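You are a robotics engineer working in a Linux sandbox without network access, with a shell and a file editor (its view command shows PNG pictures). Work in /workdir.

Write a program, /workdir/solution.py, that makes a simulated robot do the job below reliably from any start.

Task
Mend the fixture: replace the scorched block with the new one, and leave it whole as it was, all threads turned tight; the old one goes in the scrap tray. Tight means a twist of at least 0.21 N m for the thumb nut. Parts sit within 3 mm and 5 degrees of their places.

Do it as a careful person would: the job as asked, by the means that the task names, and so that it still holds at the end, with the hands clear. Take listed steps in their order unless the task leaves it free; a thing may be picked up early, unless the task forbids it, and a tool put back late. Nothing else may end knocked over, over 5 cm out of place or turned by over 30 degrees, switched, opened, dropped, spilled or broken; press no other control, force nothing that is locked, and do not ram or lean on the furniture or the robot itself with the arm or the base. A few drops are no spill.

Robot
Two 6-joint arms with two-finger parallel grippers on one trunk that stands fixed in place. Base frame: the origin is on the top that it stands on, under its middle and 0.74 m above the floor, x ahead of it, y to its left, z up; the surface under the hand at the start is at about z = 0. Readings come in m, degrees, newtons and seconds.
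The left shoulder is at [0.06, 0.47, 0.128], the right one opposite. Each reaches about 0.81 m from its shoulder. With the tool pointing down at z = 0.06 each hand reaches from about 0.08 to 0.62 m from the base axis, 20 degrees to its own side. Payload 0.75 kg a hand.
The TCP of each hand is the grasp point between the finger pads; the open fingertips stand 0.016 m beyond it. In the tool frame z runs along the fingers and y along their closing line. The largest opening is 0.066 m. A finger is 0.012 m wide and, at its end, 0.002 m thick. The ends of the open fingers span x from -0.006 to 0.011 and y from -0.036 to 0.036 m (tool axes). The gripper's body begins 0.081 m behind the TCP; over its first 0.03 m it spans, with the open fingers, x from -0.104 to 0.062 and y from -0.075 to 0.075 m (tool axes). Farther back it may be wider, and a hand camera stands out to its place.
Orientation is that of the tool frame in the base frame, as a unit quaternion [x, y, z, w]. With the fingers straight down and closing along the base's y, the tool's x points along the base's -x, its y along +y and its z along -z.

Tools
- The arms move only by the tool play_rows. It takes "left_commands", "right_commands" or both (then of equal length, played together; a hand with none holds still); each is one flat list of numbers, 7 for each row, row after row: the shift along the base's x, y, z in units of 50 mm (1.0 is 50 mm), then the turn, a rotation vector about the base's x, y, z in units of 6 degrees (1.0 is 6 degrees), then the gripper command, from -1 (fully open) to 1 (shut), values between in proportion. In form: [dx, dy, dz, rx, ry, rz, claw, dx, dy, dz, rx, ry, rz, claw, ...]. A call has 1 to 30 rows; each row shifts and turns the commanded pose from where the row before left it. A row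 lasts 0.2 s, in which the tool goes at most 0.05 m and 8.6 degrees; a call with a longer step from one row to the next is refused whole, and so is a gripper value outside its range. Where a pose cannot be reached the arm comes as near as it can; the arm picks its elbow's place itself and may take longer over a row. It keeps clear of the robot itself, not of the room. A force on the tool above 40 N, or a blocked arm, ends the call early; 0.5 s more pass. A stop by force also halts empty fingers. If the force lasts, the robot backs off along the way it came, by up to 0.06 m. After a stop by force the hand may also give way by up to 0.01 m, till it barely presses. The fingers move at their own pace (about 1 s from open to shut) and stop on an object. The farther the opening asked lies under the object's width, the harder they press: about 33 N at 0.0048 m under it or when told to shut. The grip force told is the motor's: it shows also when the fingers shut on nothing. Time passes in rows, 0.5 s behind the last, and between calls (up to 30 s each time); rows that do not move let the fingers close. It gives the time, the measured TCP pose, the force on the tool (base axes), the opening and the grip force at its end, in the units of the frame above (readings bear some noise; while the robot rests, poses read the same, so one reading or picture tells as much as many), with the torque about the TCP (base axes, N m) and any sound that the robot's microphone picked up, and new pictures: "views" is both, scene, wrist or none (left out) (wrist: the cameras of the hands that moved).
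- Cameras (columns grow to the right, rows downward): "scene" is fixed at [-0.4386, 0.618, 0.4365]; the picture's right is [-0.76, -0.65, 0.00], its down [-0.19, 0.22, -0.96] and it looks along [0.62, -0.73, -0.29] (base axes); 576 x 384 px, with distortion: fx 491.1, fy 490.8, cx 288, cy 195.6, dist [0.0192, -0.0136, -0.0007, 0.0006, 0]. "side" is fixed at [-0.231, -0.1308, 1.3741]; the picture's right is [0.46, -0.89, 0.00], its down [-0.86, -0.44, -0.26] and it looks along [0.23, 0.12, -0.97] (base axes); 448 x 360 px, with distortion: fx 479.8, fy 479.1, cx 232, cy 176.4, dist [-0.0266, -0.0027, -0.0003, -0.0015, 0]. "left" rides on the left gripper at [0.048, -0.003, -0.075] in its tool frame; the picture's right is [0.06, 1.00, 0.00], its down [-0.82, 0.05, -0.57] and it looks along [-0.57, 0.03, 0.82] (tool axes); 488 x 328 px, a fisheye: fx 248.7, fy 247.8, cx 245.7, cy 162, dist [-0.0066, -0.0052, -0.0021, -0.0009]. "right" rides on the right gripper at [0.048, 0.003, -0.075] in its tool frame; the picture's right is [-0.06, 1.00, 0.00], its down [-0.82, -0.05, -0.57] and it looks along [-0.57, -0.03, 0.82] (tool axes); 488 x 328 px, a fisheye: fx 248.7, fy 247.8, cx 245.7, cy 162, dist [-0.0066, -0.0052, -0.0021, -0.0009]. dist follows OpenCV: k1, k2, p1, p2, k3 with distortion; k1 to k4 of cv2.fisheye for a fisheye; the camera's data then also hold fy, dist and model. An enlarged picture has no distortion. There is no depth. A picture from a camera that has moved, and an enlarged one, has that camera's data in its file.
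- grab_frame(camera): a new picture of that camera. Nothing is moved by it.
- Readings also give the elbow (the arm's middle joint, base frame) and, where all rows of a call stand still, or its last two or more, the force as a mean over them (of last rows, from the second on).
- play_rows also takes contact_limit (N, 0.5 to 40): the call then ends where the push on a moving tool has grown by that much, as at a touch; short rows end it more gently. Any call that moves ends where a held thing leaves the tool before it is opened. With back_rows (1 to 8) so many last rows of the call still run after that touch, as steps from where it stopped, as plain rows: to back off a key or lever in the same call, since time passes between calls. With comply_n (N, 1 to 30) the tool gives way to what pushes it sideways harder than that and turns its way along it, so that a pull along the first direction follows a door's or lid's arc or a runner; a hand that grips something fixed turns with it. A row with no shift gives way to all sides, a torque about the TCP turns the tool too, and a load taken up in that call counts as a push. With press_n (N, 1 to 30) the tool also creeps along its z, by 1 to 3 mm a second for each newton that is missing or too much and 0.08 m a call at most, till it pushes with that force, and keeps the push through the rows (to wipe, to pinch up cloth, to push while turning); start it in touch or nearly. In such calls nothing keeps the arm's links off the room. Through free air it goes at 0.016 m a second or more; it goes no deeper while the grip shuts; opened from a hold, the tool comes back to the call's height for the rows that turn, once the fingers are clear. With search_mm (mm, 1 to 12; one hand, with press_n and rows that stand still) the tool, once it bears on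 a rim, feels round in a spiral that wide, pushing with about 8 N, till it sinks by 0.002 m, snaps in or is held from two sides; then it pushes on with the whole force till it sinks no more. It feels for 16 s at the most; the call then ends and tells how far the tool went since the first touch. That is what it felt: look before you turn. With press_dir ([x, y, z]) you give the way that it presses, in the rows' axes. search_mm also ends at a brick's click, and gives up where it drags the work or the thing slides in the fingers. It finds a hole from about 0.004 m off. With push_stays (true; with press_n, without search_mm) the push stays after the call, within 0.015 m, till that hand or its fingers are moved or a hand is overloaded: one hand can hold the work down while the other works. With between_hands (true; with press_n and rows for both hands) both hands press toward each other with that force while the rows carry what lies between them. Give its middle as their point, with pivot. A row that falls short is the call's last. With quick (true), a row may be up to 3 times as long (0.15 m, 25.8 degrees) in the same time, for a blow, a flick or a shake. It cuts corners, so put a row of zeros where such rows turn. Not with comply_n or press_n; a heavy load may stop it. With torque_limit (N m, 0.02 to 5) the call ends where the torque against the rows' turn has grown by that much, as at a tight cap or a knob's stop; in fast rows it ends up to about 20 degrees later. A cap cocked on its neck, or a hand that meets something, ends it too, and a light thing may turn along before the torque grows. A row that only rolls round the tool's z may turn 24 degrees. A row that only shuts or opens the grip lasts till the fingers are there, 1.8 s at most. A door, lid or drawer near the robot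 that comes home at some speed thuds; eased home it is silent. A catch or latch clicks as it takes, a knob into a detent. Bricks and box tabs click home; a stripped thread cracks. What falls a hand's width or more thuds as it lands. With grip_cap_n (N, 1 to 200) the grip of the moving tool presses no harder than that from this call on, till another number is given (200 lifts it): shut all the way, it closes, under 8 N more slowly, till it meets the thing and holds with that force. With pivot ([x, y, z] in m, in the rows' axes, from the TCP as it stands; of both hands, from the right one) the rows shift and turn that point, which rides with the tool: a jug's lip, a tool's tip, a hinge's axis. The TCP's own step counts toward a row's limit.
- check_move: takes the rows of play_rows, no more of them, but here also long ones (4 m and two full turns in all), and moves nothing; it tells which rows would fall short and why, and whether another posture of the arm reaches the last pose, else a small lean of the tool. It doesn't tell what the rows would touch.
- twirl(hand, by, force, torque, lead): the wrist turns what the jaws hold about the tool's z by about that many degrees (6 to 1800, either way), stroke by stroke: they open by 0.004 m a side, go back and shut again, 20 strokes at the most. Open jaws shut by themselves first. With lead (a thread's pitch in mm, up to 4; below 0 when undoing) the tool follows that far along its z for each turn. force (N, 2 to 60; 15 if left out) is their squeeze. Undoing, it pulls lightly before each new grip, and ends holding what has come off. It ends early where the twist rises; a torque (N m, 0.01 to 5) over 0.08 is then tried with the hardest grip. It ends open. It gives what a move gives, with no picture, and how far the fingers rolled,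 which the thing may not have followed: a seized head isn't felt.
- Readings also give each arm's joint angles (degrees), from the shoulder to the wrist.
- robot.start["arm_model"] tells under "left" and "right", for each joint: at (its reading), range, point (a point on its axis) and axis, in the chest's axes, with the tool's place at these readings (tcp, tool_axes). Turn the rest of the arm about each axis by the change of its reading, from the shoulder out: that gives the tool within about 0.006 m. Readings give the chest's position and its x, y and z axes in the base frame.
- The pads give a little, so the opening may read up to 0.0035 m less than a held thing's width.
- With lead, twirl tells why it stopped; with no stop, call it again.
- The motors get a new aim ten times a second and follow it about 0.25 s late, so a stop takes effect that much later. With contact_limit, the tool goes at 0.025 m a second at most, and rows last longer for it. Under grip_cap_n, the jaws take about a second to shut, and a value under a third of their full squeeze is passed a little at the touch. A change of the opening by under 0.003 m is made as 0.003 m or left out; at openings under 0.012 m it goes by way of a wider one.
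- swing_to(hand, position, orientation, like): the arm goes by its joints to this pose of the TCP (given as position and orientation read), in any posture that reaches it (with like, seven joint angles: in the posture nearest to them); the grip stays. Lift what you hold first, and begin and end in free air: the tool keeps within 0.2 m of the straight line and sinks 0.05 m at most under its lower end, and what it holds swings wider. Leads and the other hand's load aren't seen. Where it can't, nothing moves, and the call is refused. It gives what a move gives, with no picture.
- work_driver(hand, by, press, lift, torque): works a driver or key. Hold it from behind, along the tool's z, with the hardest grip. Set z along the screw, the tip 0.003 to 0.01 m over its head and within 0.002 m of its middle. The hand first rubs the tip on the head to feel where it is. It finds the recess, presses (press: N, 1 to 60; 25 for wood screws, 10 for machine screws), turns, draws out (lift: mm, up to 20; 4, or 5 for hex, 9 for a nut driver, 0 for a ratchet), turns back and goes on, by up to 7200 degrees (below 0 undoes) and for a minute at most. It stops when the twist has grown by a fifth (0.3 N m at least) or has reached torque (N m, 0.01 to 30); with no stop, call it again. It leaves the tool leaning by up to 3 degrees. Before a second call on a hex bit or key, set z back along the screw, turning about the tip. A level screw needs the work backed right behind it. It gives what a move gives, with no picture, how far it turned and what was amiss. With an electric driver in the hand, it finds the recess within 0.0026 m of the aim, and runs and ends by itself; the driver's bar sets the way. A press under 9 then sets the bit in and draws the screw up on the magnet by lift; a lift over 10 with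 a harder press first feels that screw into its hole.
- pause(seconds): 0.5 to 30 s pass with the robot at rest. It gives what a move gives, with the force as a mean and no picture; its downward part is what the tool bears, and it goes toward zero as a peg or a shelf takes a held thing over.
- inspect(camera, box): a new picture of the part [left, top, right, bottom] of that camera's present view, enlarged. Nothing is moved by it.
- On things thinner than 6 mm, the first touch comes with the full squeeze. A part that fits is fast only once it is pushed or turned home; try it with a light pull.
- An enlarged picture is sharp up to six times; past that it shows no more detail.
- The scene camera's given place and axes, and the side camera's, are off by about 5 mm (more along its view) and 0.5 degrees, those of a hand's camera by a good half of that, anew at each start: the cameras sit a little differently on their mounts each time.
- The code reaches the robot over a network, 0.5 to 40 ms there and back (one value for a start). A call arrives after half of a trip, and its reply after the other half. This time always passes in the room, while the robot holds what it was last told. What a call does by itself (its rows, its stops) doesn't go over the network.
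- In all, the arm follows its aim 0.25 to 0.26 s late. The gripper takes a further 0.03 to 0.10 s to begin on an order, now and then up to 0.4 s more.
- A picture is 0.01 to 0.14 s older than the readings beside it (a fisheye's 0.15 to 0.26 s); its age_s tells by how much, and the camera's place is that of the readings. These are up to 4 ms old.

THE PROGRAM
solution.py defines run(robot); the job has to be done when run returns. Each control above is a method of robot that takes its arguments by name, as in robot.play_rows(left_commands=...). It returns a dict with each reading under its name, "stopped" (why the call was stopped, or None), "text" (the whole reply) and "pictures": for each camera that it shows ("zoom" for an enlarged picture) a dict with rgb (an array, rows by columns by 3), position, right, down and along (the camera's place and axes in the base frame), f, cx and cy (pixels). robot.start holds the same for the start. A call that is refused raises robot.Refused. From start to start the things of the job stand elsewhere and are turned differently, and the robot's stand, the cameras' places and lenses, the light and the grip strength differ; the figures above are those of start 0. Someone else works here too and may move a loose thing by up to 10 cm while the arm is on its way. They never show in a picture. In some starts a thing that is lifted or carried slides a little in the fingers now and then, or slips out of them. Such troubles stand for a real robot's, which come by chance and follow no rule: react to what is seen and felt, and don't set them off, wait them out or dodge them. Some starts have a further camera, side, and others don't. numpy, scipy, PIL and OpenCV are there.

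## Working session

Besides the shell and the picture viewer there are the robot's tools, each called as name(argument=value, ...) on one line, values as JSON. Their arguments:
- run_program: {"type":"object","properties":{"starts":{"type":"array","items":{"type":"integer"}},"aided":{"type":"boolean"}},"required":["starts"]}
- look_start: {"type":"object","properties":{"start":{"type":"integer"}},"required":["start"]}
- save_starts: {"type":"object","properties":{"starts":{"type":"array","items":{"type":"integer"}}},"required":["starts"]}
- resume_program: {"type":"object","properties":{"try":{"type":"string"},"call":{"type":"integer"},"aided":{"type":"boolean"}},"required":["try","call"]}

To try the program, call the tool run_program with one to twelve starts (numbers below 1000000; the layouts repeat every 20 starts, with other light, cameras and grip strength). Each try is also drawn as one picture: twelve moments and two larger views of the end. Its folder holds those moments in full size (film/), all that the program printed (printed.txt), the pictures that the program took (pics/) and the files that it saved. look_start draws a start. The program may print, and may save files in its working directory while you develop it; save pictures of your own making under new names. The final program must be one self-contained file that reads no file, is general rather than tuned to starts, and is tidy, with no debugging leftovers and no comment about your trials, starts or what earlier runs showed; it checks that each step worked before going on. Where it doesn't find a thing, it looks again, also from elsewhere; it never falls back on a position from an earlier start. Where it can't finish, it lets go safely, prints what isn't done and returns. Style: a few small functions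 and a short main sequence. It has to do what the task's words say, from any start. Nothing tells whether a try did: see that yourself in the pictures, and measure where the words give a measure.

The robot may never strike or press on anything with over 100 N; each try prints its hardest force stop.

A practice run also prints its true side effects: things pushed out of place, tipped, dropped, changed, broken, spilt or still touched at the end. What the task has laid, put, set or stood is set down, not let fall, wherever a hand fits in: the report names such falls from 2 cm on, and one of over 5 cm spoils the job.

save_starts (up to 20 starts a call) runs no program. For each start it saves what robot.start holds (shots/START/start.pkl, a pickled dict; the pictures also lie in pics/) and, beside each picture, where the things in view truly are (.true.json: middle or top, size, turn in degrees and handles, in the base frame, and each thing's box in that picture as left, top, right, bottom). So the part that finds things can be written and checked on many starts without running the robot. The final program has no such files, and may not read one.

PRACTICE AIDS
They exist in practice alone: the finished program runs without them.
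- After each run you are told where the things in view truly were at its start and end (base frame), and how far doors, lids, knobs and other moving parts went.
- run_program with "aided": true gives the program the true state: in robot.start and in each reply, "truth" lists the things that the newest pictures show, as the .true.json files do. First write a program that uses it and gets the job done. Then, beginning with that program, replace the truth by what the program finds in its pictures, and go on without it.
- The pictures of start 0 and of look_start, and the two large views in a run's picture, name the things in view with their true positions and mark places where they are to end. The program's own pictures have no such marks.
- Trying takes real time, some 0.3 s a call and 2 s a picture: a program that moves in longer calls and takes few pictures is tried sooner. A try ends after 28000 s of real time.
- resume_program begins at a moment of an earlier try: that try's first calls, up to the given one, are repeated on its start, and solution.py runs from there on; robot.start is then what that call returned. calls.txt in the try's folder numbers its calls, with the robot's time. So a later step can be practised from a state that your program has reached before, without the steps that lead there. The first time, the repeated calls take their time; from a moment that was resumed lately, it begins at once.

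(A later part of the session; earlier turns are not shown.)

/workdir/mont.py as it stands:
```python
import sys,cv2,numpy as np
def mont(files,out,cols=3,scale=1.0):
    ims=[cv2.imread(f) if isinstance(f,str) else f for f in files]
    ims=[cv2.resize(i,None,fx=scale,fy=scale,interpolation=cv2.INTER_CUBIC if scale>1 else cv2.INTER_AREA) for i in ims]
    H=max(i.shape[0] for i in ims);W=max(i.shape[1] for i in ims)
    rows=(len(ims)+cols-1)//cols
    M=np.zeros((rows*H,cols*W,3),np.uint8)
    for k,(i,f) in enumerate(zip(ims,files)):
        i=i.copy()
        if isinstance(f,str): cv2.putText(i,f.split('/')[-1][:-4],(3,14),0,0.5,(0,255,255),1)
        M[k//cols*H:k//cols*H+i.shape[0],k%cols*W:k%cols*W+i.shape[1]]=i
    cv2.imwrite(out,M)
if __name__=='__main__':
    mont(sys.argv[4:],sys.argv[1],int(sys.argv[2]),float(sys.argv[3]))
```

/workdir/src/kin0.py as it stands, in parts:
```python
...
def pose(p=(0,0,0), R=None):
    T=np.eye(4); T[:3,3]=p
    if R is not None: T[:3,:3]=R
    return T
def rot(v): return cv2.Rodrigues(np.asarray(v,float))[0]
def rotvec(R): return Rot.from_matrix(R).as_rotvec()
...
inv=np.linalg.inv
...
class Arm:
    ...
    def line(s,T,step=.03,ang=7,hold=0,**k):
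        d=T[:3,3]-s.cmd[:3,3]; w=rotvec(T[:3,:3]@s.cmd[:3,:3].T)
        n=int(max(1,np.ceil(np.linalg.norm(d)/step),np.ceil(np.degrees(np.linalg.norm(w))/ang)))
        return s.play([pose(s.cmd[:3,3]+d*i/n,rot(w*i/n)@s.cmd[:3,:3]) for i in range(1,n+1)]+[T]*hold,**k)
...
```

```bash
cd /workdir; ls runs runs/004_start5; cat runs/004_start5/printed.txt
```

```text
runs:
002_start5
003_start5
004_start14
004_start5

runs/004_start5:
calls.txt
film
film.png
log.pkl
pics
printed.txt
solution.py
left -1 0.066 0.0 5.5
left -0.3 0.043 0.0 6.6
left 0.5 0.017 0.0 7.7
left 1 0.0 25.3 8.7
right -1 0.066 0.0 10.9
right -0.3 0.043 0.0 12.0
right 0.5 0.017 0.0 13.1
right 1 0.0 26.4 14.1
0   2.0 2 err [ 0.58  0.31  0.37 -1.15 -1.08  0.4 ] tau [ 0.31 -1.02 -0.71  0.08  0.09 -0.03]
0   0.2 1 err [ 0.62  0.36  0.3  -1.1  -0.96  0.4 ] tau [ 0.   -0.48 -0.19 -0.05  0.22 -0.01]
0   0.2 1 err [ 0.53  0.32  0.25 -1.15 -0.96  0.44] tau [-0.12 -0.27  0.39 -0.02  0.4  -0.01]
0  -2.4 2 err [ 0.28  0.25  0.31 -1.15 -0.97  0.49] tau [ 0.34 -0.13  0.04  0.22 -0.03  0.01]
0  -2.0 6 err [ 0.34  0.1   0.48 -1.29 -1.07  0.6 ] tau [ 0.    0.05  0.18  0.03  0.02 -0.  ]
0  -0.2 1 err [ 0.35  0.09  0.47 -1.29 -1.05  0.49] tau [ 0.2  -0.17  0.39  0.14  0.28 -0.  ]
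0   2.2 6 err [ 0.55  0.2   0.26 -1.15 -0.87  0.43] tau [ 0.27 -0.13  0.02  0.09  0.02  0.01]
1   2.0 2 err [ 0.56  0.68  0.13 -1.21 -0.76  0.46] tau [-0.36 -0.59 -0.51 -0.18  0.01 -0.02]
1   0.2 1 err [ 0.54  0.64  0.2  -1.22 -0.84  0.44] tau [ 0.06 -0.39 -0.4   0.12  0.    0.01]
1   0.2 1 err [ 0.56  0.35  0.24 -1.24 -0.91  0.47] tau [-0.24 -0.35  0.41 -0.1   0.38  0.02]
1  -2.4 2 err [ 0.53 -0.86  0.22 -1.14 -0.95  0.42] tau [-0.17 -0.08 -1.41 -0.08 -0.9  -0.04]
1  -2.0 6 err [ 0.53 -1.15  0.16 -1.18 -1.02  0.56] tau [-0.    0.97  0.09 -0.08 -0.61 -0.04]
1  -0.2 1 err [ 0.56 -0.89  0.23 -1.22 -1.14  0.59] tau [ 0.21  0.62 -0.37  0.04 -0.56 -0.02]
1   2.2 6 err [ 0.57  0.63  0.17 -1.24 -0.91  0.45] tau [-0.11 -0.8  -0.58 -0.06  0.05 -0.02]
2   2.0 2 err [ 0.55  0.31  0.57 -1.16 -0.99  0.45] tau [-0.13 -0.54 -0.77 -0.04 -0.2   0.  ]
2   0.2 1 err [ 0.58  0.35  0.41 -1.17 -0.92  0.48] tau [ 0.02 -0.79 -1.09  0.01 -0.3  -0.01]
2   0.2 1 err [ 0.61  0.34  0.33 -1.22 -0.73  0.51] tau [ 0.07 -0.27 -0.23  0.06 -0.08 -0.02]
2  -2.4 2 err [ 0.59  0.37 -0.38 -1.27 -0.86  0.48] tau [ 0.3   0.74  1.77  0.07  0.84 -0.03]
2  -2.0 6 err [ 0.52  0.12 -0.22 -1.15 -1.13  0.39] tau [-0.09  0.04  1.24 -0.02  0.94  0.  ]
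2  -0.2 1 err [ 0.52  0.17 -0.17 -1.18 -1.02  0.38] tau [-0.11  0.47  1.81 -0.08  1.1  -0.01]
2   2.2 6 err [ 0.54  0.14  0.56 -1.29 -0.91  0.42] tau [-0.15 -0.66 -1.08 -0.04 -0.31  0.  ]
3   2.0 2 err [ 0.55  0.21  0.43 -1.14 -0.89  0.5 ] tau [-0.38  0.19 -0.08 -0.24 -0.19 -0.  ]
3   0.2 1 err [ 0.53  0.24  0.38 -0.94 -0.86  0.48] tau [-0.24 -0.39 -0.71 -0.18 -0.37 -0.02]
3   0.2 1 err [ 0.55  0.16  0.48 -0.95 -1.02  0.5 ] tau [-0.27 -0.36 -0.85 -0.12 -0.37  0.  ]
3  -2.4 2 err [ 0.5   0.11  0.48 -1.66 -0.99  0.4 ] tau [-0.11 -0.18  0.08 -0.    0.04 -0.  ]
3  -2.0 6 err [ 0.41  0.15  0.4  -1.24 -0.84  0.55] tau [-0.31 -0.53 -0.61 -0.07 -0.15 -0.01]
3  -0.2 1 err [ 0.43  0.16  0.37 -1.44 -0.82  0.56] tau [-0.1  -0.73 -1.19 -0.03 -0.47  0.01]
3   2.2 6 err [ 0.5   0.08  0.42 -1.04 -0.97  0.54] tau [ 0.43 -0.42 -0.75  0.16 -0.25  0.02]
4   2.0 2 err [ 0.46  0.1   0.36 -1.22 -0.67  0.48] tau [-0.22 -0.15 -0.61 -0.06 -0.5  -0.01]
4   0.2 1 err [ 0.49  0.07  0.17 -1.22 -0.5   0.52] tau [-0.21 -0.49 -1.25 -0.05 -0.73 -0.01]
4   0.2 1 err [ 0.48  0.21 -0.   -1.18 -0.42  0.5 ] tau [-0.28 -0.36 -0.64 -0.07 -0.41 -0.01]
4  -2.4 2 err [ 0.47  0.17  0.02 -1.23 -1.47  0.51] tau [-0.03  0.22  0.38 -0.04  0.28  0.08]
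4  -2.0 6 err [ 0.46  0.12  0.11 -1.14 -1.21  0.44] tau [ 0.12 -0.33 -0.47  0.11 -0.07 -0.01]
4  -0.2 1 err [ 0.41  0.19 -0.   -1.07 -1.01  0.39] tau [ 0.28  0.09 -0.51  0.14 -0.3  -0.02]
4   2.2 6 err [ 0.45  0.07  0.19 -1.2  -0.77  0.34] tau [-0.2  -0.36 -0.57 -0.05 -0.38  0.01]
5   2.0 2 err [ 0.45  0.13  0.09 -1.17 -0.87  0.88] tau [ 0.03  0.17 -0.13 -0.05 -0.15  0.  ]
5   0.2 1 err [ 0.44  0.13  0.06 -1.17 -0.85  1.07] tau [ 0.25  0.2  -0.04  0.08 -0.12  0.  ]
5   0.2 1 err [ 0.44  0.13  0.06 -1.17 -0.84  0.94] tau [-0.18 -0.35 -0.64 -0.13 -0.17 -0.02]
5  -2.4 2 err [ 0.48  0.16  0.01 -1.26 -0.78  0.53] tau [ 0.1   0.02 -0.47 -0.   -0.26 -0.01]
5  -2.0 6 err [ 0.5   0.07  0.12 -1.3  -0.93  0.5 ] tau [0.14 0.25 0.32 0.01 0.1  0.01]
5  -0.2 1 err [ 0.5   0.07  0.12 -1.3  -0.93  0.3 ] tau [-0.3   0.1   0.13 -0.17  0.03  0.02]
5   2.2 6 err [ 0.53  0.1   0.08 -1.31 -0.9   0.9 ] tau [-0.32 -0.03 -0.17 -0.2  -0.1   0.  ]
0   2.0 2 err [ 0.91  1.4   0.18 -1.32 -1.31  1.5 ] tau [-0.23 -0.15  0.16 -0.22  0.13 -0.03]
0   0.2 1 err [ 0.94  1.36  0.2  -1.31 -1.44  1.16] tau [-0.03  0.05  0.13 -0.   -0.08  0.03]
0   0.2 1 err [ 1.02  1.37  0.17 -1.31 -1.42  1.37] tau [ 0.13 -0.25 -0.88  0.06 -0.28 -0.03]
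0  -2.4 2 err [ 0.58  1.22  0.04 -1.3  -1.33  1.38] tau [ 0.26 -0.14 -1.05  0.09 -0.51 -0.05]
0  -2.0 6 err [ 0.69  1.31 -0.04 -1.4  -1.28  1.76] tau [ 0.04  0.05 -0.87  0.02 -0.62  0.01]
0  -0.2 1 err [ 0.72  1.23  0.05 -1.48 -1.39  1.7 ] tau [ 0.01 -0.08 -0.18 -0.03 -0.08 -0.  ]
0   2.2 6 err [ 1.15  1.2   0.02 -1.39 -1.37  1.68] tau [ 0.12 -0.01 -0.27  0.01 -0.17 -0.04]
1   2.0 2 err [ 0.88  1.64  0.02 -1.28 -1.43  1.36] tau [-0.13  0.03  0.51 -0.15  0.29  0.  ]
1   0.2 1 err [ 0.95  1.91 -0.05 -1.38 -1.36  1.49] tau [-0.12 -0.39 -0.31 -0.12  0.12  0.  ]
1   0.2 1 err [ 0.97  1.76 -0.11 -1.36 -1.28  1.49] tau [ 0.03  0.05  0.3   0.01  0.17 -0.01]
1  -2.4 2 err [ 0.72  0.9  -0.14 -1.27 -1.32  1.03] tau [-0.11  0.16 -0.53 -0.   -0.46  0.04]
1  -2.0 6 err [ 0.75  0.57 -0.02 -1.47 -1.41  1.78] tau [ 0.03  0.21 -0.26  0.04 -0.39  0.03]
1  -0.2 1 err [ 0.75  0.83 -0.06 -1.41 -1.42  1.75] tau [ 0.03  0.14 -0.7  -0.01 -0.44 -0.03]
1   2.2 6 err [ 0.72  1.71 -0.06 -1.42 -1.32  1.41] tau [-0.02 -0.56 -0.54 -0.03  0.1  -0.01]
2   2.0 2 err [ 0.53  1.69  0.35 -1.14 -1.31  0.94] tau [ 0.11 -0.43 -0.82  0.12 -0.25 -0.01]
2   0.2 1 err [ 0.66  1.65  0.24 -1.2  -1.37  1.27] tau [-0.24 -0.59 -1.21 -0.21 -0.38 -0.01]
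2   0.2 1 err [ 0.58  1.58  0.11 -1.09 -1.38  1.13] tau [-0.18 -0.42 -1.19 -0.13 -0.53 -0.  ]
2  -2.4 2 err [ 0.78  1.61 -0.51 -1.29 -1.33  1.58] tau [-0.14  0.16  1.15 -0.19  0.47 -0.01]
2  -2.0 6 err [ 0.72  1.52 -0.79 -1.38 -1.51  1.55] tau [ 0.16  0.14  0.75  0.08  0.52 -0.03]
2  -0.2 1 err [ 0.71  1.53 -0.51 -1.42 -1.35  1.55] tau [ 0.13  0.45  1.39  0.04  0.51 -0.01]
2   2.2 6 err [ 0.87  1.55  0.09 -1.51 -1.4   1.61] tau [ 0.03 -0.28 -0.55  0.08 -0.09  0.  ]
3   2.0 2 err [ 0.65  1.54  0.08 -1.17 -1.46  1.55] tau [ 0.1  -0.18 -0.61 -0.03 -0.28 -0.05]
3   0.2 1 err [ 0.62  1.56  0.06 -0.97 -1.47  1.53] tau [-0.07  0.04  0.28 -0.11  0.11 -0.03]
3   0.2 1 err [ 0.68  1.57  0.02 -1.15 -1.45  1.52] tau [ 0.17 -0.1   0.57 -0.    0.33 -0.07]
3  -2.4 2 err [ 0.87  1.42  0.09 -1.87 -1.46  1.95] tau [-0.11 -0.23 -0.02  0.    0.18  0.03]
3  -2.0 6 err [ 0.67  1.49 -0.   -1.64 -1.31  1.46] tau [ 0.07 -0.17 -0.03  0.17  0.13  0.06]
3  -0.2 1 err [ 0.67  1.48 -0.02 -1.84 -1.29  1.62] tau [ 0.03 -0.25 -0.03  0.06  0.14  0.03]
3   2.2 6 err [ 0.62  1.41 -0.02 -1.03 -1.36  1.45] tau [ 0.03 -0.29 -0.66 -0.02 -0.13 -0.02]
4   2.0 2 err [ 0.59  1.44  0.   -1.11 -0.88  1.28] tau [-0.09 -0.06 -0.69 -0.13 -0.56 -0.01]
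4   0.2 1 err [ 0.59  1.5  -0.06 -1.09 -0.84  1.28] tau [ 0.14 -0.15 -0.72  0.1  -0.47 -0.03]
4   0.2 1 err [ 0.68  1.41 -0.01 -1.14 -1.17  1.54] tau [ 0.02 -0.02 -0.25  0.03 -0.31 -0.01]
4  -2.4 2 err [ 0.73  1.4   0.   -1.35 -2.05  1.7 ] tau [ 0.17  0.08  0.17  0.13  0.23 -0.01]
4  -2.0 6 err [ 0.77  1.4   0.01 -1.53 -1.62  1.38] tau [-0.12 -0.09 -0.33 -0.   -0.02  0.05]
4  -0.2 1 err [ 0.75  1.35 -0.01 -1.54 -1.75  1.36] tau [-0.13 -0.22  0.25 -0.07  0.44 -0.01]
4   2.2 6 err [ 0.7   1.37 -0.01 -1.41 -1.19  1.23] tau [-0.17 -0.34 -1.   -0.12 -0.58 -0.  ]
5   2.0 2 err [ 0.54  1.42 -0.07 -1.22 -1.14  1.36] tau [ 0.15  0.08 -0.01  0.18 -0.19  0.04]
5   0.2 1 err [ 0.58  1.36 -0.02 -1.31 -1.22  1.32] tau [ 0.24  0.02 -0.69  0.11 -0.47 -0.03]
5   0.2 1 err [ 0.58  1.38 -0.04 -1.31 -1.22  1.52] tau [ 0.04  0.16 -0.28 -0.03 -0.29 -0.03]
5  -2.4 2 err [ 0.61  1.44 -0.09 -1.41 -1.17  1.47] tau [-0.01  0.15  0.16 -0.12 -0.05 -0.04]
5  -2.0 6 err [ 0.52  1.32 -0.07 -1.21 -1.24  1.22] tau [ 0.07 -0.04 -0.07 -0.02 -0.03 -0.02]
5  -0.2 1 err [ 0.52  1.33 -0.09 -1.21 -1.25  1.02] tau [ 0.13 -0.03 -0.15  0.02 -0.07 -0.01]
5   2.2 6 err [ 0.61  1.34 -0.09 -1.4  -1.24  1.94] tau [ 0.04 -0.14 -0.28 -0.05 -0.06 -0.04]
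```

```bash
cd /workdir && python3 -c "
import pickle,numpy as np
st,log=pickle.load(open('runs/004_start5/log.pkl','rb'))
for n,k,o in log[-22:]:
    print(o['left_joint angles'],o['left_position'],o['left_orientation'],np.round(np.array(k['left_commands']).reshape(-1,7).sum(0)[:3]*50,1))
"; python3 mont.py tmp/m.png 4 0.95 runs/004_start5/pics/*zoom.png
```

```text
[86.8, -16.0, 0.0, 135.2, 1.4, 60.6, -4.0] [0.0689, 0.233, 0.0869] [0.707, 0.707, -0.01, -0.006] [ -0.6  13.4 -10.2]
[86.9, -16.0, 0.0, 135.2, 3.2, 60.7, -4.0] [0.0629, 0.2329, 0.087] [0.703, 0.711, -0.019, -0.015] [-6.  -0.3  0.1]
[86.9, -16.0, 0.0, 135.2, 3.3, 60.7, -4.0] [0.0628, 0.233, 0.087] [0.703, 0.711, -0.019, -0.015] [-0.6 -0.   0. ]
[86.9, -16.0, 0.0, 135.2, 3.5, 60.7, -4.0] [0.0619, 0.2331, 0.0869] [0.701, 0.712, -0.021, -0.017] [-0.6 -0.   0. ]
[86.8, -15.9, 0.0, 135.2, 1.8, 60.7, -4.3] [0.0678, 0.2332, 0.0864] [0.708, 0.706, -0.011, -0.009] [ 7.2  0.4 -0.1]
[86.9, -15.9, 0.0, 135.3, -0.3, 60.6, -4.0] [0.0737, 0.2336, 0.0862] [0.713, 0.701, 0.001, 0.003] [6.  0.2 0.1]
[86.9, -15.9, 0.0, 135.3, -0.3, 60.6, -4.1] [0.0737, 0.2336, 0.0861] [0.714, 0.7, 0.001, 0.003] [0.6 0.  0. ]
[86.9, -15.9, 0.0, 135.3, 1.1, 60.7, -4.0] [0.0693, 0.2337, 0.0858] [0.709, 0.705, -0.006, -0.005] [-6.6 -0.2 -0.1]
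[86.9, -15.9, 0.0, 135.3, 1.2, 62.1, -3.9] [0.0686, 0.2388, 0.0861] [0.708, 0.706, 0.002, -0.015] [-0.3  7.   0.1]
[86.9, -15.9, 0.0, 135.3, 1.2, 62.4, -3.9] [0.0686, 0.2397, 0.0861] [0.708, 0.706, 0.003, -0.016] [-0.   0.7  0. ]
[86.9, -15.9, 0.0, 135.3, 1.2, 62.8, -3.9] [0.0687, 0.2413, 0.086] [0.709, 0.705, 0.006, -0.02] [-0.   0.7  0. ]
[86.9, -15.9, 0.0, 135.3, 1.4, 61.2, -4.1] [0.0686, 0.2359, 0.0859] [0.709, 0.705, -0.004, -0.011] [ 0.4 -8.4 -0.2]
[86.9, -15.9, 0.0, 135.3, 1.5, 58.8, -3.8] [0.0688, 0.2274, 0.086] [0.706, 0.708, -0.019, 0.004] [ 0.3 -7.   0.1]
[86.9, -15.9, 0.0, 135.3, 1.5, 58.7, -3.8] [0.0687, 0.2273, 0.0857] [0.706, 0.708, -0.019, 0.004] [ 0.  -0.7  0. ]
[86.9, -15.9, 0.0, 135.3, 1.4, 60.4, -3.7] [0.0685, 0.233, 0.0857] [0.706, 0.708, -0.009, -0.006] [-0.3  7.7 -0.1]
[87.1, -15.9, 0.0, 135.4, 1.3, 60.4, -1.8] [0.0684, 0.2332, 0.0856] [0.696, 0.718, -0.008, -0.005] [0. 0. 0.]
[87.0, -15.9, 0.0, 135.4, 1.3, 60.4, -1.6] [0.0683, 0.2332, 0.0856] [0.694, 0.72, -0.008, -0.006] [0. 0. 0.]
[87.0, -15.9, 0.0, 135.4, 1.3, 60.4, -1.6] [0.0683, 0.2333, 0.0856] [0.694, 0.72, -0.008, -0.006] [0. 0. 0.]
[87.0, -15.9, 0.0, 135.4, 1.4, 60.4, -3.7] [0.0681, 0.2334, 0.0856] [0.708, 0.706, -0.009, -0.006] [-0. -0. -0.]
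[87.1, -15.9, 0.0, 135.4, 1.3, 60.5, -5.7] [0.0683, 0.2336, 0.0852] [0.72, 0.694, -0.007, -0.006] [-0. -0. -0.]
[87.1, -15.9, 0.0, 135.4, 1.3, 60.5, -5.8] [0.0683, 0.2337, 0.0852] [0.72, 0.694, -0.007, -0.006] [-0. -0. -0.]
[87.1, -15.9, 0.0, 135.4, 1.4, 60.5, -4.2] [0.0681, 0.2337, 0.0852] [0.711, 0.703, -0.008, -0.007] [0. 0. 0.]
```

View /workdir/tmp/m.png

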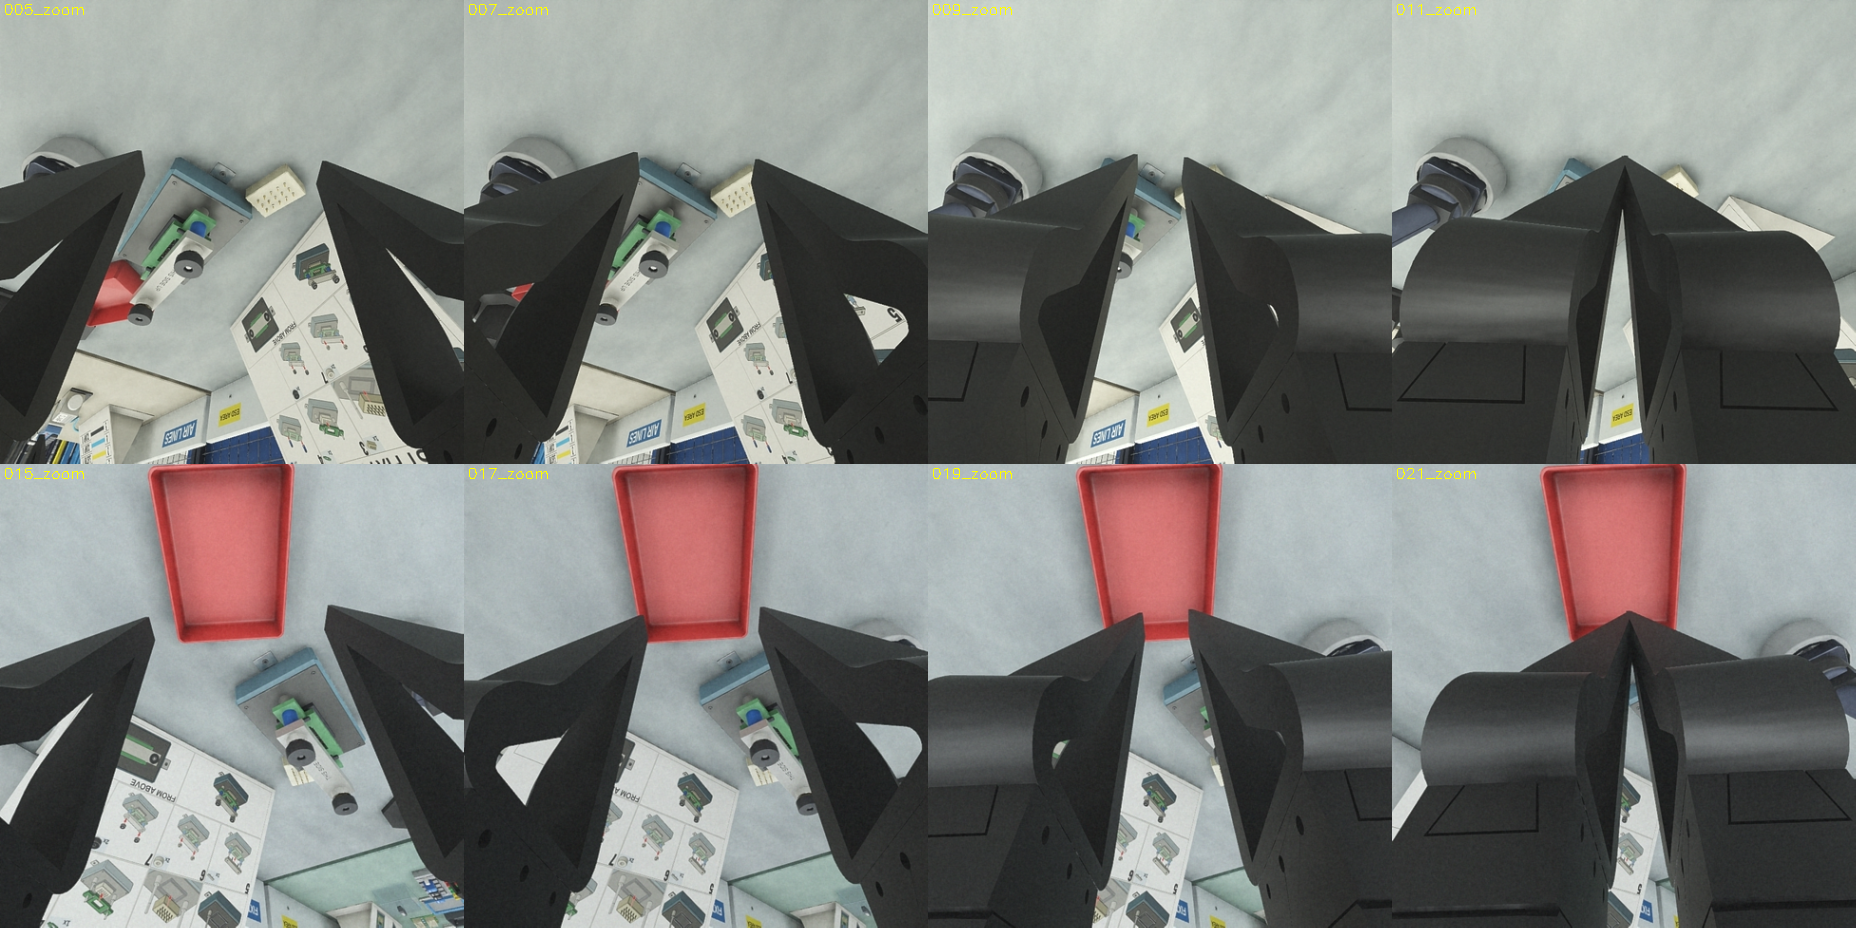

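```bash
cd /workdir && cat > dev.py <<'EOF'
import numpy as np, cv2, json, pickle
np.set_printoptions(precision=4,suppress=True,linewidth=200)
def loadpic(path):
    p=json.load(open(path[:-4]+'.json'))
    for k in ('position','right','down','along'): p[k]=np.array(p[k])
    p['rgb']=cv2.imread(path)[:,:,::-1].copy()
    return p
def ortho(p,c,z,half=(0.08,0.13),res=0.0002,grid=0.01):
    xs=np.arange(half[0],-half[0],-res); ys=np.arange(half[1],-half[1],-res)
    X,Y=np.meshgrid(xs,ys,indexing='ij')
    d=np.stack([X+c[0],Y+c[1],X*0+z],-1)-p['position']
    w=d@p['along']
    im=cv2.remap(p['rgb'][:,:,::-1],(p['cx']+p['f']*(d@p['right'])/w-.5).astype('f4'),(p['cy']+p['f']*(d@p['down'])/w-.5).astype('f4'),cv2.INTER_CUBIC)
    ov=im.copy()
    for x in np.arange(-half[0],half[0],grid):
        r=int(round((half[0]-x)/res)); cv2.line(ov,(0,r),(im.shape[1],r),(0,255,255),1); cv2.putText(im,'%d'%round(x*1000),(0,r),0,.4,(0,0,255))
    for y in np.arange(-half[1],half[1],grid):
        r=int(round((half[1]-y)/res)); cv2.line(ov,(r,0),(r,im.shape[0]),(0,255,255),1); cv2.putText(im,'%d'%round(y*1000),(r,10),0,.4,(0,0,255))
    return cv2.addWeighted(im,.8,ov,.2,0)
def back(p,u,v,z):
    d=p['along']+p['right']*(u-p['cx'])/p['f']+p['down']*(v-p['cy'])/p['f']
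    return p['position']+d*(z-p['position'][2])/d[2]
EOF
python3 -c "
from dev import *
p=loadpic('runs/002_start5/pics/005_zoom.png')
a=back(p,(756-634)/1.1,(683-422)/1.1,0.143);b=back(p,(959-634)/1.1,(493-422)/1.1,0.143)
print(a,b,np.linalg.norm(a-b))
c=(a+b)/2
cv2.imwrite('tmp/m.png',ortho(p,c,0.045))
im=cv2.imread('runs/002_start5/pics/001_zoom.png')
cv2.imwrite('tmp/m2.png',cv2.resize(im,None,fx=2.6,fy=2.6,interpolation=cv2.INTER_CUBIC))
"
```

```text
[0.1734 0.0774 0.143 ] [ 0.1742 -0.0584  0.143 ] 0.13581476651286983
```

View /workdir/tmp/m.png

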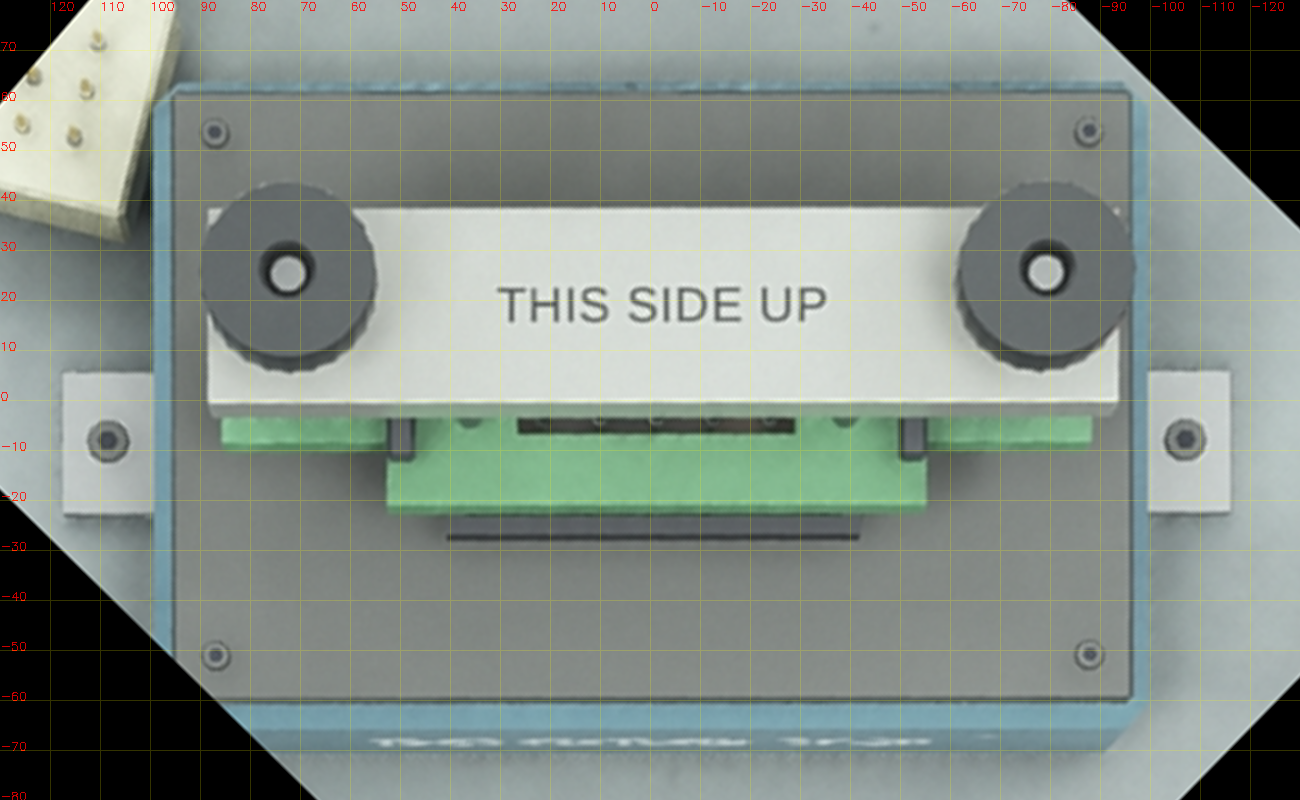

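View /workdir/tmp/m2.png

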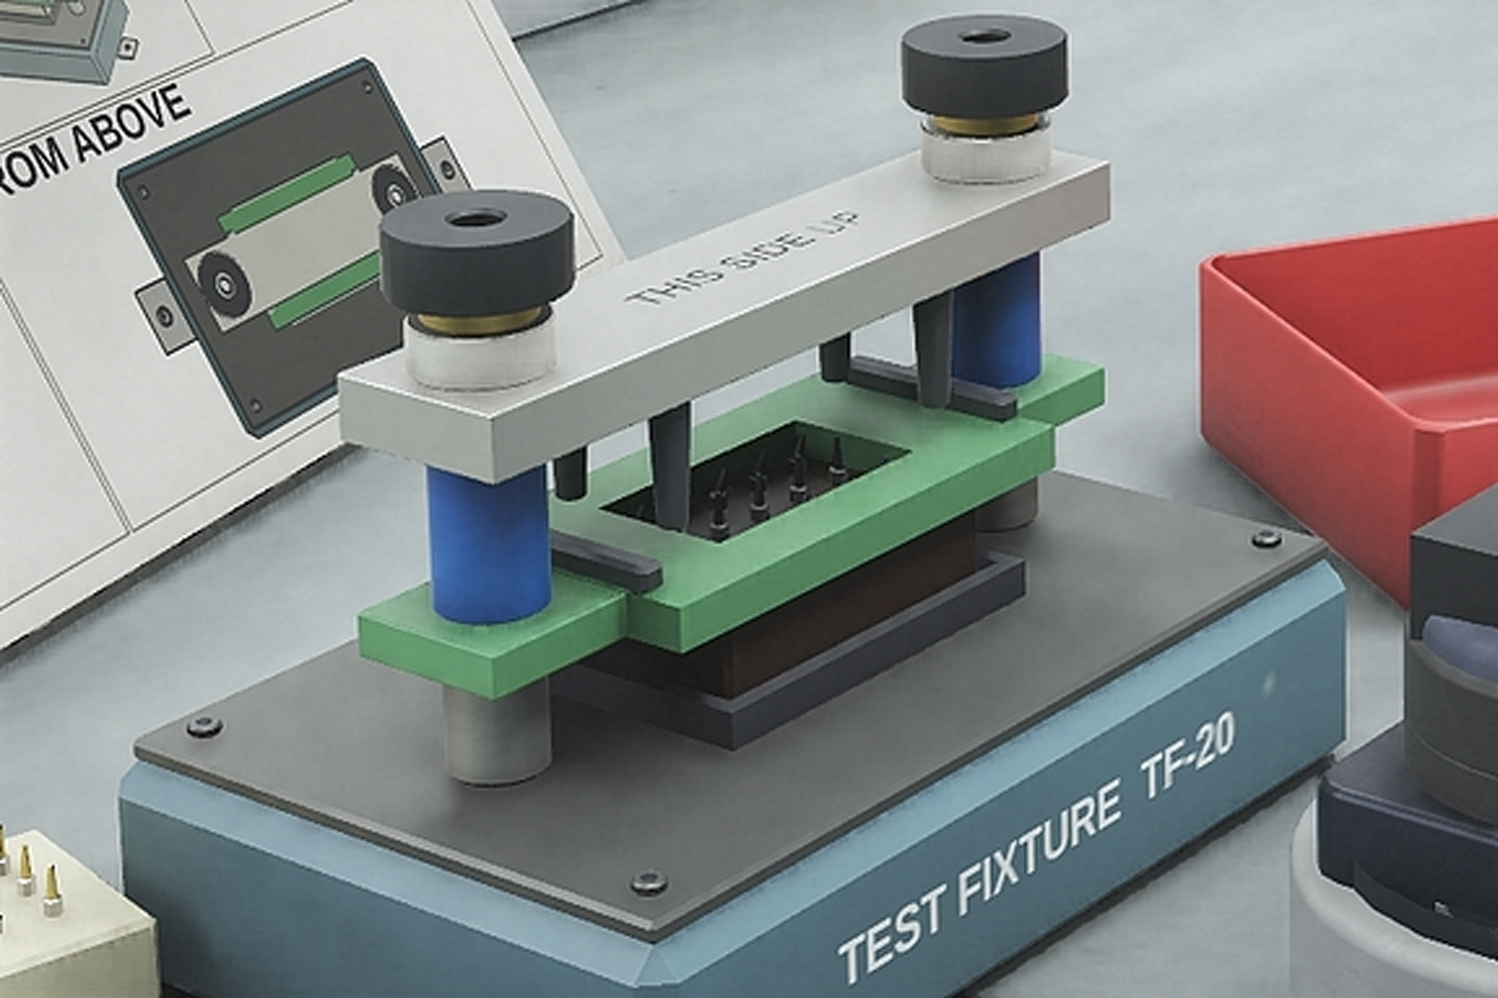

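```bash
cd /workdir && cat > src/vis0.py <<'EOF'
from scipy.spatial import ConvexHull
MM=1e-3
def carry(T,X): return X@T[:3,:3].T+T[:3,3]
def unit(v): return v/(np.linalg.norm(v,axis=-1,keepdims=True)+1e-12)
def nudge(d,pivot):
    R=rot(d[3:]); return pose(pivot+d[:3]-R@pivot,R)

class Solid:
    def __init__(s,points,colour):
        P=np.asarray(points,float)*MM; hull=ConvexHull(P); eq=hull.equations
        s.corners=P; s.colour=np.array(colour,float)
        s.planes=eq[np.unique(eq.round(5),axis=0,return_index=True)[1]]
        s.middle=P.mean(0); s.radius=np.linalg.norm(P-s.middle,axis=1).max()
        marks=[]
        for i,(tri,others) in enumerate(zip(hull.simplices,hull.neighbors)):
            for k,j in enumerate(others):
                if j>i and eq[i,:3]@eq[j,:3]<.9999:
                    ia,ib=np.delete(tri,k); a,b=P[ia],P[ib]; n=int(np.ceil(np.linalg.norm(b-a)/MM))
                    marks+=[[*(a+(b-a)*(m+.5)/n),*((b-a)/n),*eq[i,:3],*eq[j,:3],ia,ib,(m+.5)/n] for m in range(n)]
        s.marks=np.array(marks)
def box(hx,hy,z0,z1,colour,at=(0,0),bevel=0):
    cuts=bevel*(1-np.eye(3)) if bevel else np.zeros((1,3))
    return Solid([(at[0]+i*(hx-a),at[1]+j*(hy-b),z) for a,b,c in cuts for i in (-1,1) for j in (-1,1) for z in (z0+c,z1-c)],colour)
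def disc(r,z0,z1,colour,at=(0,0),top=None):
    A=np.linspace(0,2*np.pi,40 if r>6 else 20,endpoint=False)
    return Solid([(at[0]+q*np.cos(a),at[1]+q*np.sin(a),z) for q,z in ((r,z0),(top or r,z1)) for a in A],colour)

TABLE=(185,190,188); HIDDEN=(np.nan,)*3
class View:
    def __init__(s,pic,T=None):
        s.img=pic['rgb'].astype('f4'); s.f=pic['f']; s.c=np.array([pic['cx'],pic['cy']])-.5
        s.read=pose(pic['position'],Rot.from_matrix(np.c_[pic['right'],pic['down'],pic['along']]).as_matrix())
        s.T=s.read if T is None else T
    def project(s,X):
        C=(X-s.T[:3,3])@s.T[:3,:3]
        return s.c+s.f*C[...,:2]/np.maximum(C[...,2:],1e-3)
    def rays(s,uv):
        return unit(np.concatenate([(uv-s.c)/s.f,np.ones_like(uv[...,:1])],-1))@s.T[:3,:3].T
    def inside(s,uv,m=3):
        return ((uv>m)&(uv<np.array(s.img.shape[1::-1])-1-m)).all(-1)

def cast(scene,origin,rays):
    depth=np.full(len(rays),9.); colour=np.tile(np.array(TABLE,float),(len(rays),1))
    for solids,T in scene:
        o=(origin-T[:3,3])@T[:3,:3]; D=rays@T[:3,:3]
        for b in solids:
            c=b.middle-o; k=np.flatnonzero((D@c)**2>c@c-b.radius**2)
            if not len(k): continue
            den=D[k]@b.planes[:,:3].T+1e-12; t=-(b.planes[:,:3]@o+b.planes[:,3])/den
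            tin=np.where(den<0,t,-9); face=tin.argmax(1); near=tin.max(1)
            hit=(near>0)&(near<np.where(den>0,t,9).min(1))&(near<depth[k])
            up=b.planes[face[hit],:3]@T[2,:3]
            depth[k[hit]]=near[hit]; colour[k[hit]]=b.colour*(.78+.22*up[:,None])
    return depth,colour

def outline(view,movers,others,spacing=4,gap=1.5,ids=False):
    M=[];I=[]
    for a,(solids,T) in enumerate(movers):
        m=np.vstack([b.marks for b in solids])
        w=m[:,:12].reshape(-1,4,3)@T[:3,:3].T; w[:,0]+=T[:3,3]; M.append(w)
        if ids: I.append(np.c_[np.full(len(m),a),np.concatenate([np.full(len(b.marks),i) for i,b in enumerate(solids)]),m[:,12:]])
    X,step,n1,n2=np.concatenate(M).transpose(1,0,2)
    eye=view.T[:3,3]; f1,f2=((eye-X)*n1).sum(1)>0,((eye-X)*n2).sum(1)>0
    uv=view.project(X); t=view.project(X+step)-uv
    ok=((f1!=f2)|(f1&((n1*n2).sum(1)<.8)))&view.inside(uv)
    k=np.flatnonzero(np.diff(np.cumsum(ok*np.linalg.norm(t,axis=1))//spacing,prepend=0))
    X,uv,n=X[k],uv[k],unit(t[k])[:,::-1]*[1,-1]
    depth,colour=cast(movers+others,eye,view.rays(np.vstack([uv,uv+gap*n,uv-gap*n,uv+.1*n,uv-.1*n])))
    c=colour.reshape(5,-1,3); jump=c[3]-c[4]
    clean=np.abs(c[1]-c[3]).sum(1)+np.abs(c[2]-c[4]).sum(1)<.4*np.abs(jump).sum(1)
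    ok=(depth[:len(X)]>np.linalg.norm(X-eye,axis=1)-.3*MM)&(np.linalg.norm(jump,axis=1)>20)&clean
    if ids: return X[ok],n[ok],jump[ok],np.vstack(I)[k][ok]
    return X[ok],n[ok],jump[ok]

def sample(img,uv):
    uv=uv.astype('f4'); return cv2.remap(img,uv[...,0],uv[...,1],cv2.INTER_LINEAR,borderMode=cv2.BORDER_REPLICATE)

def find_edges(view,uv,n,jump,reach):
    s=np.arange(-reach-1,reach+1.1,.5); t=n[:,::-1]*[1,-1]
    prof=sum(sample(view.img,(uv+k*t)[:,None]+s[:,None]*n[:,None]) for k in (-1,0,1))/3
    prof=(prof*unit(jump)[:,None]).sum(2)
    g=prof[:,3:]-prof[:,:-3]; s=(s[3:]+s[:-3])/2
    size=np.linalg.norm(jump,axis=1,keepdims=True)
    peak=(g[:,1:-1]>=g[:,2:])&(g[:,1:-1]>g[:,:-2])
    k=(peak*np.minimum(g[:,1:-1],.5*size)*np.exp(-.5*(s[1:-1]/reach)**2)).argmax(1)
    r=np.arange(len(k)); a,b,c=g[r,k],g[r,k+1],g[r,k+2]
    found=peak[r,k]&(b>np.maximum(6,.12*size[:,0]))
    return s[k+1]+.25*np.clip((a-c)/(a-2*b+c-1e-6),-1,1),found*np.minimum(b/40,1)

def motion(view,X,pivot):
    e=1e-5; uv=view.project(X)
    return uv,np.stack([(view.project(carry(nudge(e*d,pivot),X))-uv)/e for d in np.eye(6)],-1)

def contrast(view,uv,n,jump,w):
    img=cv2.GaussianBlur(view.img,(0,0),w/2)
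    d=sample(img,uv+w*n)-sample(img,uv-w*n)
    size=np.linalg.norm(jump,axis=-1); along=(d*jump).sum(-1)/size
    return (along/np.sqrt((d*d).sum(-1)+(.4*size)**2+100)).mean(-1)

def align(view,movers,others,pivot,sigma,search=True):
    rng=np.random.default_rng(0); sigma=np.asarray(sigma,float); d=np.zeros(6)
    def edges(spacing):
        D=nudge(d,pivot); X,n,jump=outline(view,[(b,D@T) for b,T in movers],others,spacing)
        return carry(inv(D),X),n,jump
    if search:
        X,n,jump=edges(3)
        if len(X)<10: return np.eye(4),0.,None
        k=rng.permutation(len(X))[:250]; X,n,jump=X[k],n[k],jump[k]
        uv,J=motion(view,X,pivot); cov=np.diag(sigma**2)*1.5
        for _ in range(9):
            spread=np.sqrt(np.einsum('nik,kl,nil->',J,cov,J)/len(X))
            if spread<1.5: break
            H=d+rng.standard_normal((600,6))@np.linalg.cholesky(cov+1e-16*np.eye(6)).T; H[0]=d
            score=contrast(view,uv+np.einsum('nik,hk->hni',J,H),n,jump,np.clip(spread/4,1.5,6))-.004*((H/sigma)**2).sum(1)
            best=H[np.argsort(-score)[:20]]; d=best[:3].mean(0); cov=.8*np.cov(best.T)+.15*cov
    for reach in (5,3,2):
        X,n,jump=edges(4 if reach>2 else 3)
        if len(X)<10: return np.eye(4),0.,None
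        uv,J=motion(view,carry(nudge(d,pivot),X),pivot+d[:3]); A=np.einsum('ni,nik->nk',n,J)
        off,w0=find_edges(view,uv,n,jump,reach); step=np.zeros(6)
        for tol in np.geomspace(reach,reach/4,5):
            w=w0/(1+((off-A@step)/tol)**2)**2
            H=A.T@(A*w[:,None])+np.diag(sigma**-2.)
            step=np.linalg.solve(H,A.T@(w*off)-d/sigma**2)
        d=d+step
    res=off-A@step
    view.last=(uv+J@step,n,res,w0)
    return nudge(d,pivot),np.mean((w0>0)&(np.abs(res)<1)),np.sqrt(np.diag(inv(H)))

def draw(view,lasts=None,k=2):
    im=cv2.resize(view.img[:,:,::-1].astype('u1'),None,fx=k,fy=k,interpolation=cv2.INTER_CUBIC)
    for uv,n,res,w in (lasts or [view.last]):
        for p,r,ww in zip(uv,res,w):
            cv2.circle(im,tuple(int(x) for x in np.round(((p+.5)*k-.5)*8)),8,(0,255,0) if ww>0 and abs(r)<.5 else (0,255,255) if ww>0 and abs(r)<1 else (0,0,255),-1,cv2.LINE_AA,3)
    return im
EOF
cat > src/model0.py <<'EOF'
PAR=dict(bx=65,by=100,bz=42,bb=4,dx=61,dy=96,db=.8,sx=52.5,sy=87.5,sr=1.5,sz=46.6,tx=15,ty=122,tz=3,tsy=112,tsr=4.3,tsz=5,
 fx=29,fy=41,fz=52,fix=25,fiy=37,pr=9,postr=4,postz=139,postt=3.2,postc=137,
 nx=28,ny=52,wx=16,wy=84,ox=13,oy=27,rx=18,ry=49.5,rw=2.5,nh=5.5,
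 slr=10,slh=5.5,brx=18,bry=84,brh=5.5,lx=11,ly=37,lr=4,lt=2.5,
 cr=12.5,cdr=11,cz=8.5,ch=5.5,kr=15.8,kz=5,kt=17,hr=10,kh=5,
 blx=23,bly=35,blz=22,blb=1.2,px=9,py=11,pinr=1.6)
def models(P):
    globals().update({'_'+k:v for k,v in P.items()})
    SIGNS=[(i,j) for i in (-1,1) for j in (-1,1)]
    DARK,STEEL,WHITE,GREEN=(78,80,86),(175,175,172),(212,214,208),(125,188,135)
    M={}
    M['base']=[box(_bx,_by,0,_bz,(118,160,172),bevel=_bb),box(_dx,_dy,42,45,(132,135,131))]
    M['base']+=[disc(_sr,45,_sz,DARK,(i*_sx,j*_sy)) for i,j in SIGNS]
    for j in (-1,1):
        M['base']+=[box(_tx,(_ty-98)/2,0,_tz,(200,200,200),(0,j*(_ty+98)/2)),disc(_tsr,_tz,_tsz,(120,122,122),(0,j*_tsy)),
            box(_fx,(_fy-_fiy)/2,45,_fz,(92,94,102),(0,j*(_fy+_fiy)/2)),box((_fx-_fix)/2,_fy,45,_fz,(92,94,102),(j*(_fx+_fix)/2,0)),
            disc(_pr,45,67,STEEL,(0,j*68)),disc(_postr,67,_postc,STEEL,(0,j*68)),disc(_postr,_postc,_postz,STEEL,(0,j*68),_postt)]
    M['plate']=[b for j in (-1,1) for b in (box((_nx-_ox)/2,_ny,0,8,GREEN,(j*(_nx+_ox)/2,0)),box(_wx,(_wy-_oy)/2,0,8,GREEN,(0,j*(_wy+_oy)/2)),
        box(_rx,_rw,8,13,(92,94,102),(0,j*_ry)),disc(_nh,7,8.02,(70,115,80),(0,j*68)))]
    M['sleeve']=[disc(_slr,0,30,(60,110,200)),disc(_slh,29,30.02,(25,50,110))]
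    M['bridge']=[box(_brx,_bry,24,36,WHITE)]+[disc(_lt,0,24,DARK,(i*_lx,j*_ly),_lr) for i,j in SIGNS]+[disc(_brh,35,36.02,(140,140,138),(0,j*68)) for j in (-1,1)]
    M['collar']=[disc(_cr,0,_cz,WHITE),disc(_cdr,8,9,DARK),disc(_ch,8,9.02,(140,140,138))]
    M['nut']=[disc(_kr,_kz,_kt,(88,90,94)),disc(_hr,0,_kz,(170,140,60)),disc(_kh,16,_kt+.02,(35,35,35))]
    for name,c,pin in (('new',(228,228,200),(195,175,110)),('old',(70,55,48),(50,48,48))):
        M[name]=[box(_blx,_bly,0,_blz,c,bevel=_blb)]+[disc(_pinr,22,31,pin,(i*_px,j*_py),.4) for i in (-1,0,1) for j in range(-2,3)]
    return M
SEATS=[('old',0,45),('plate',0,67),('sleeve',68,75),('sleeve',-68,75),('bridge',0,81),('collar',68,117),('collar',-68,117),('nut',68,126),('nut',-68,126)]
EOF
cat src/kin0.py src/vis0.py src/model0.py > lib0.py
cat > t1.py <<'EOF'
from dev import *
from lib0 import *
t=time.time();M=models(PAR);print(time.time()-t)
F=pose([.17,.01,0])
sc=[(M['base'],F)]+[(M[n],F@pose([0,y*MM,z*MM])) for n,y,z in SEATS]
ims=[]
for f in ['002_start5/pics/001','002_start5/pics/005','003_start5/pics/050','004_start5/pics/015']:
    v=View(loadpic(f'runs/{f}_zoom.png'))
    t=time.time()
    hand=not f.startswith('002')
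    D,q,sd=align(v,sc,[],v.T[:3,3]+[0,0,.05*hand],[.006]*3+[.05 if hand else .008]*3)
    print(f,q,(carry(D,F[:3,3])-F[:3,3])*1000,np.degrees(rotvec(D[:3,:3])),sd*1000,time.time()-t)
    ims.append(draw(v,k=1.6))
from mont import mont
mont(ims,'tmp/m.png',2)
EOF
python3 t1.py
```

```text
0.2651684284210205
002_start5/pics/001 0.6696944673823286 [-0.9586 -1.6834  1.8473] [-0.2881  0.1885 -0.2105] [0.535  0.3849 0.4512 0.4463 0.6993 0.7153] 0.2672920227050781
002_start5/pics/005 0.8345864661654135 [ 4.4662 -0.9028  1.6963] [-0.1814 -0.2389  0.0352] [0.5742 0.8057 0.3881 0.8158 0.6206 0.5172] 0.228316068649292
003_start5/pics/050 0.8008784773060029 [ 10.7349  20.3788 -11.2874] [ 3.7456 -0.0183 -2.0519] [0.1802 0.1814 0.1229 0.7429 0.7114 0.4475] 0.24548888206481934
004_start5/pics/015 0.79 [ 4.5614 -0.4522 -6.4079] [-1.0083 -1.0677  0.4868] [1.1412 0.6756 1.0124 2.2198 3.0618 2.2544] 0.14602971076965332
```

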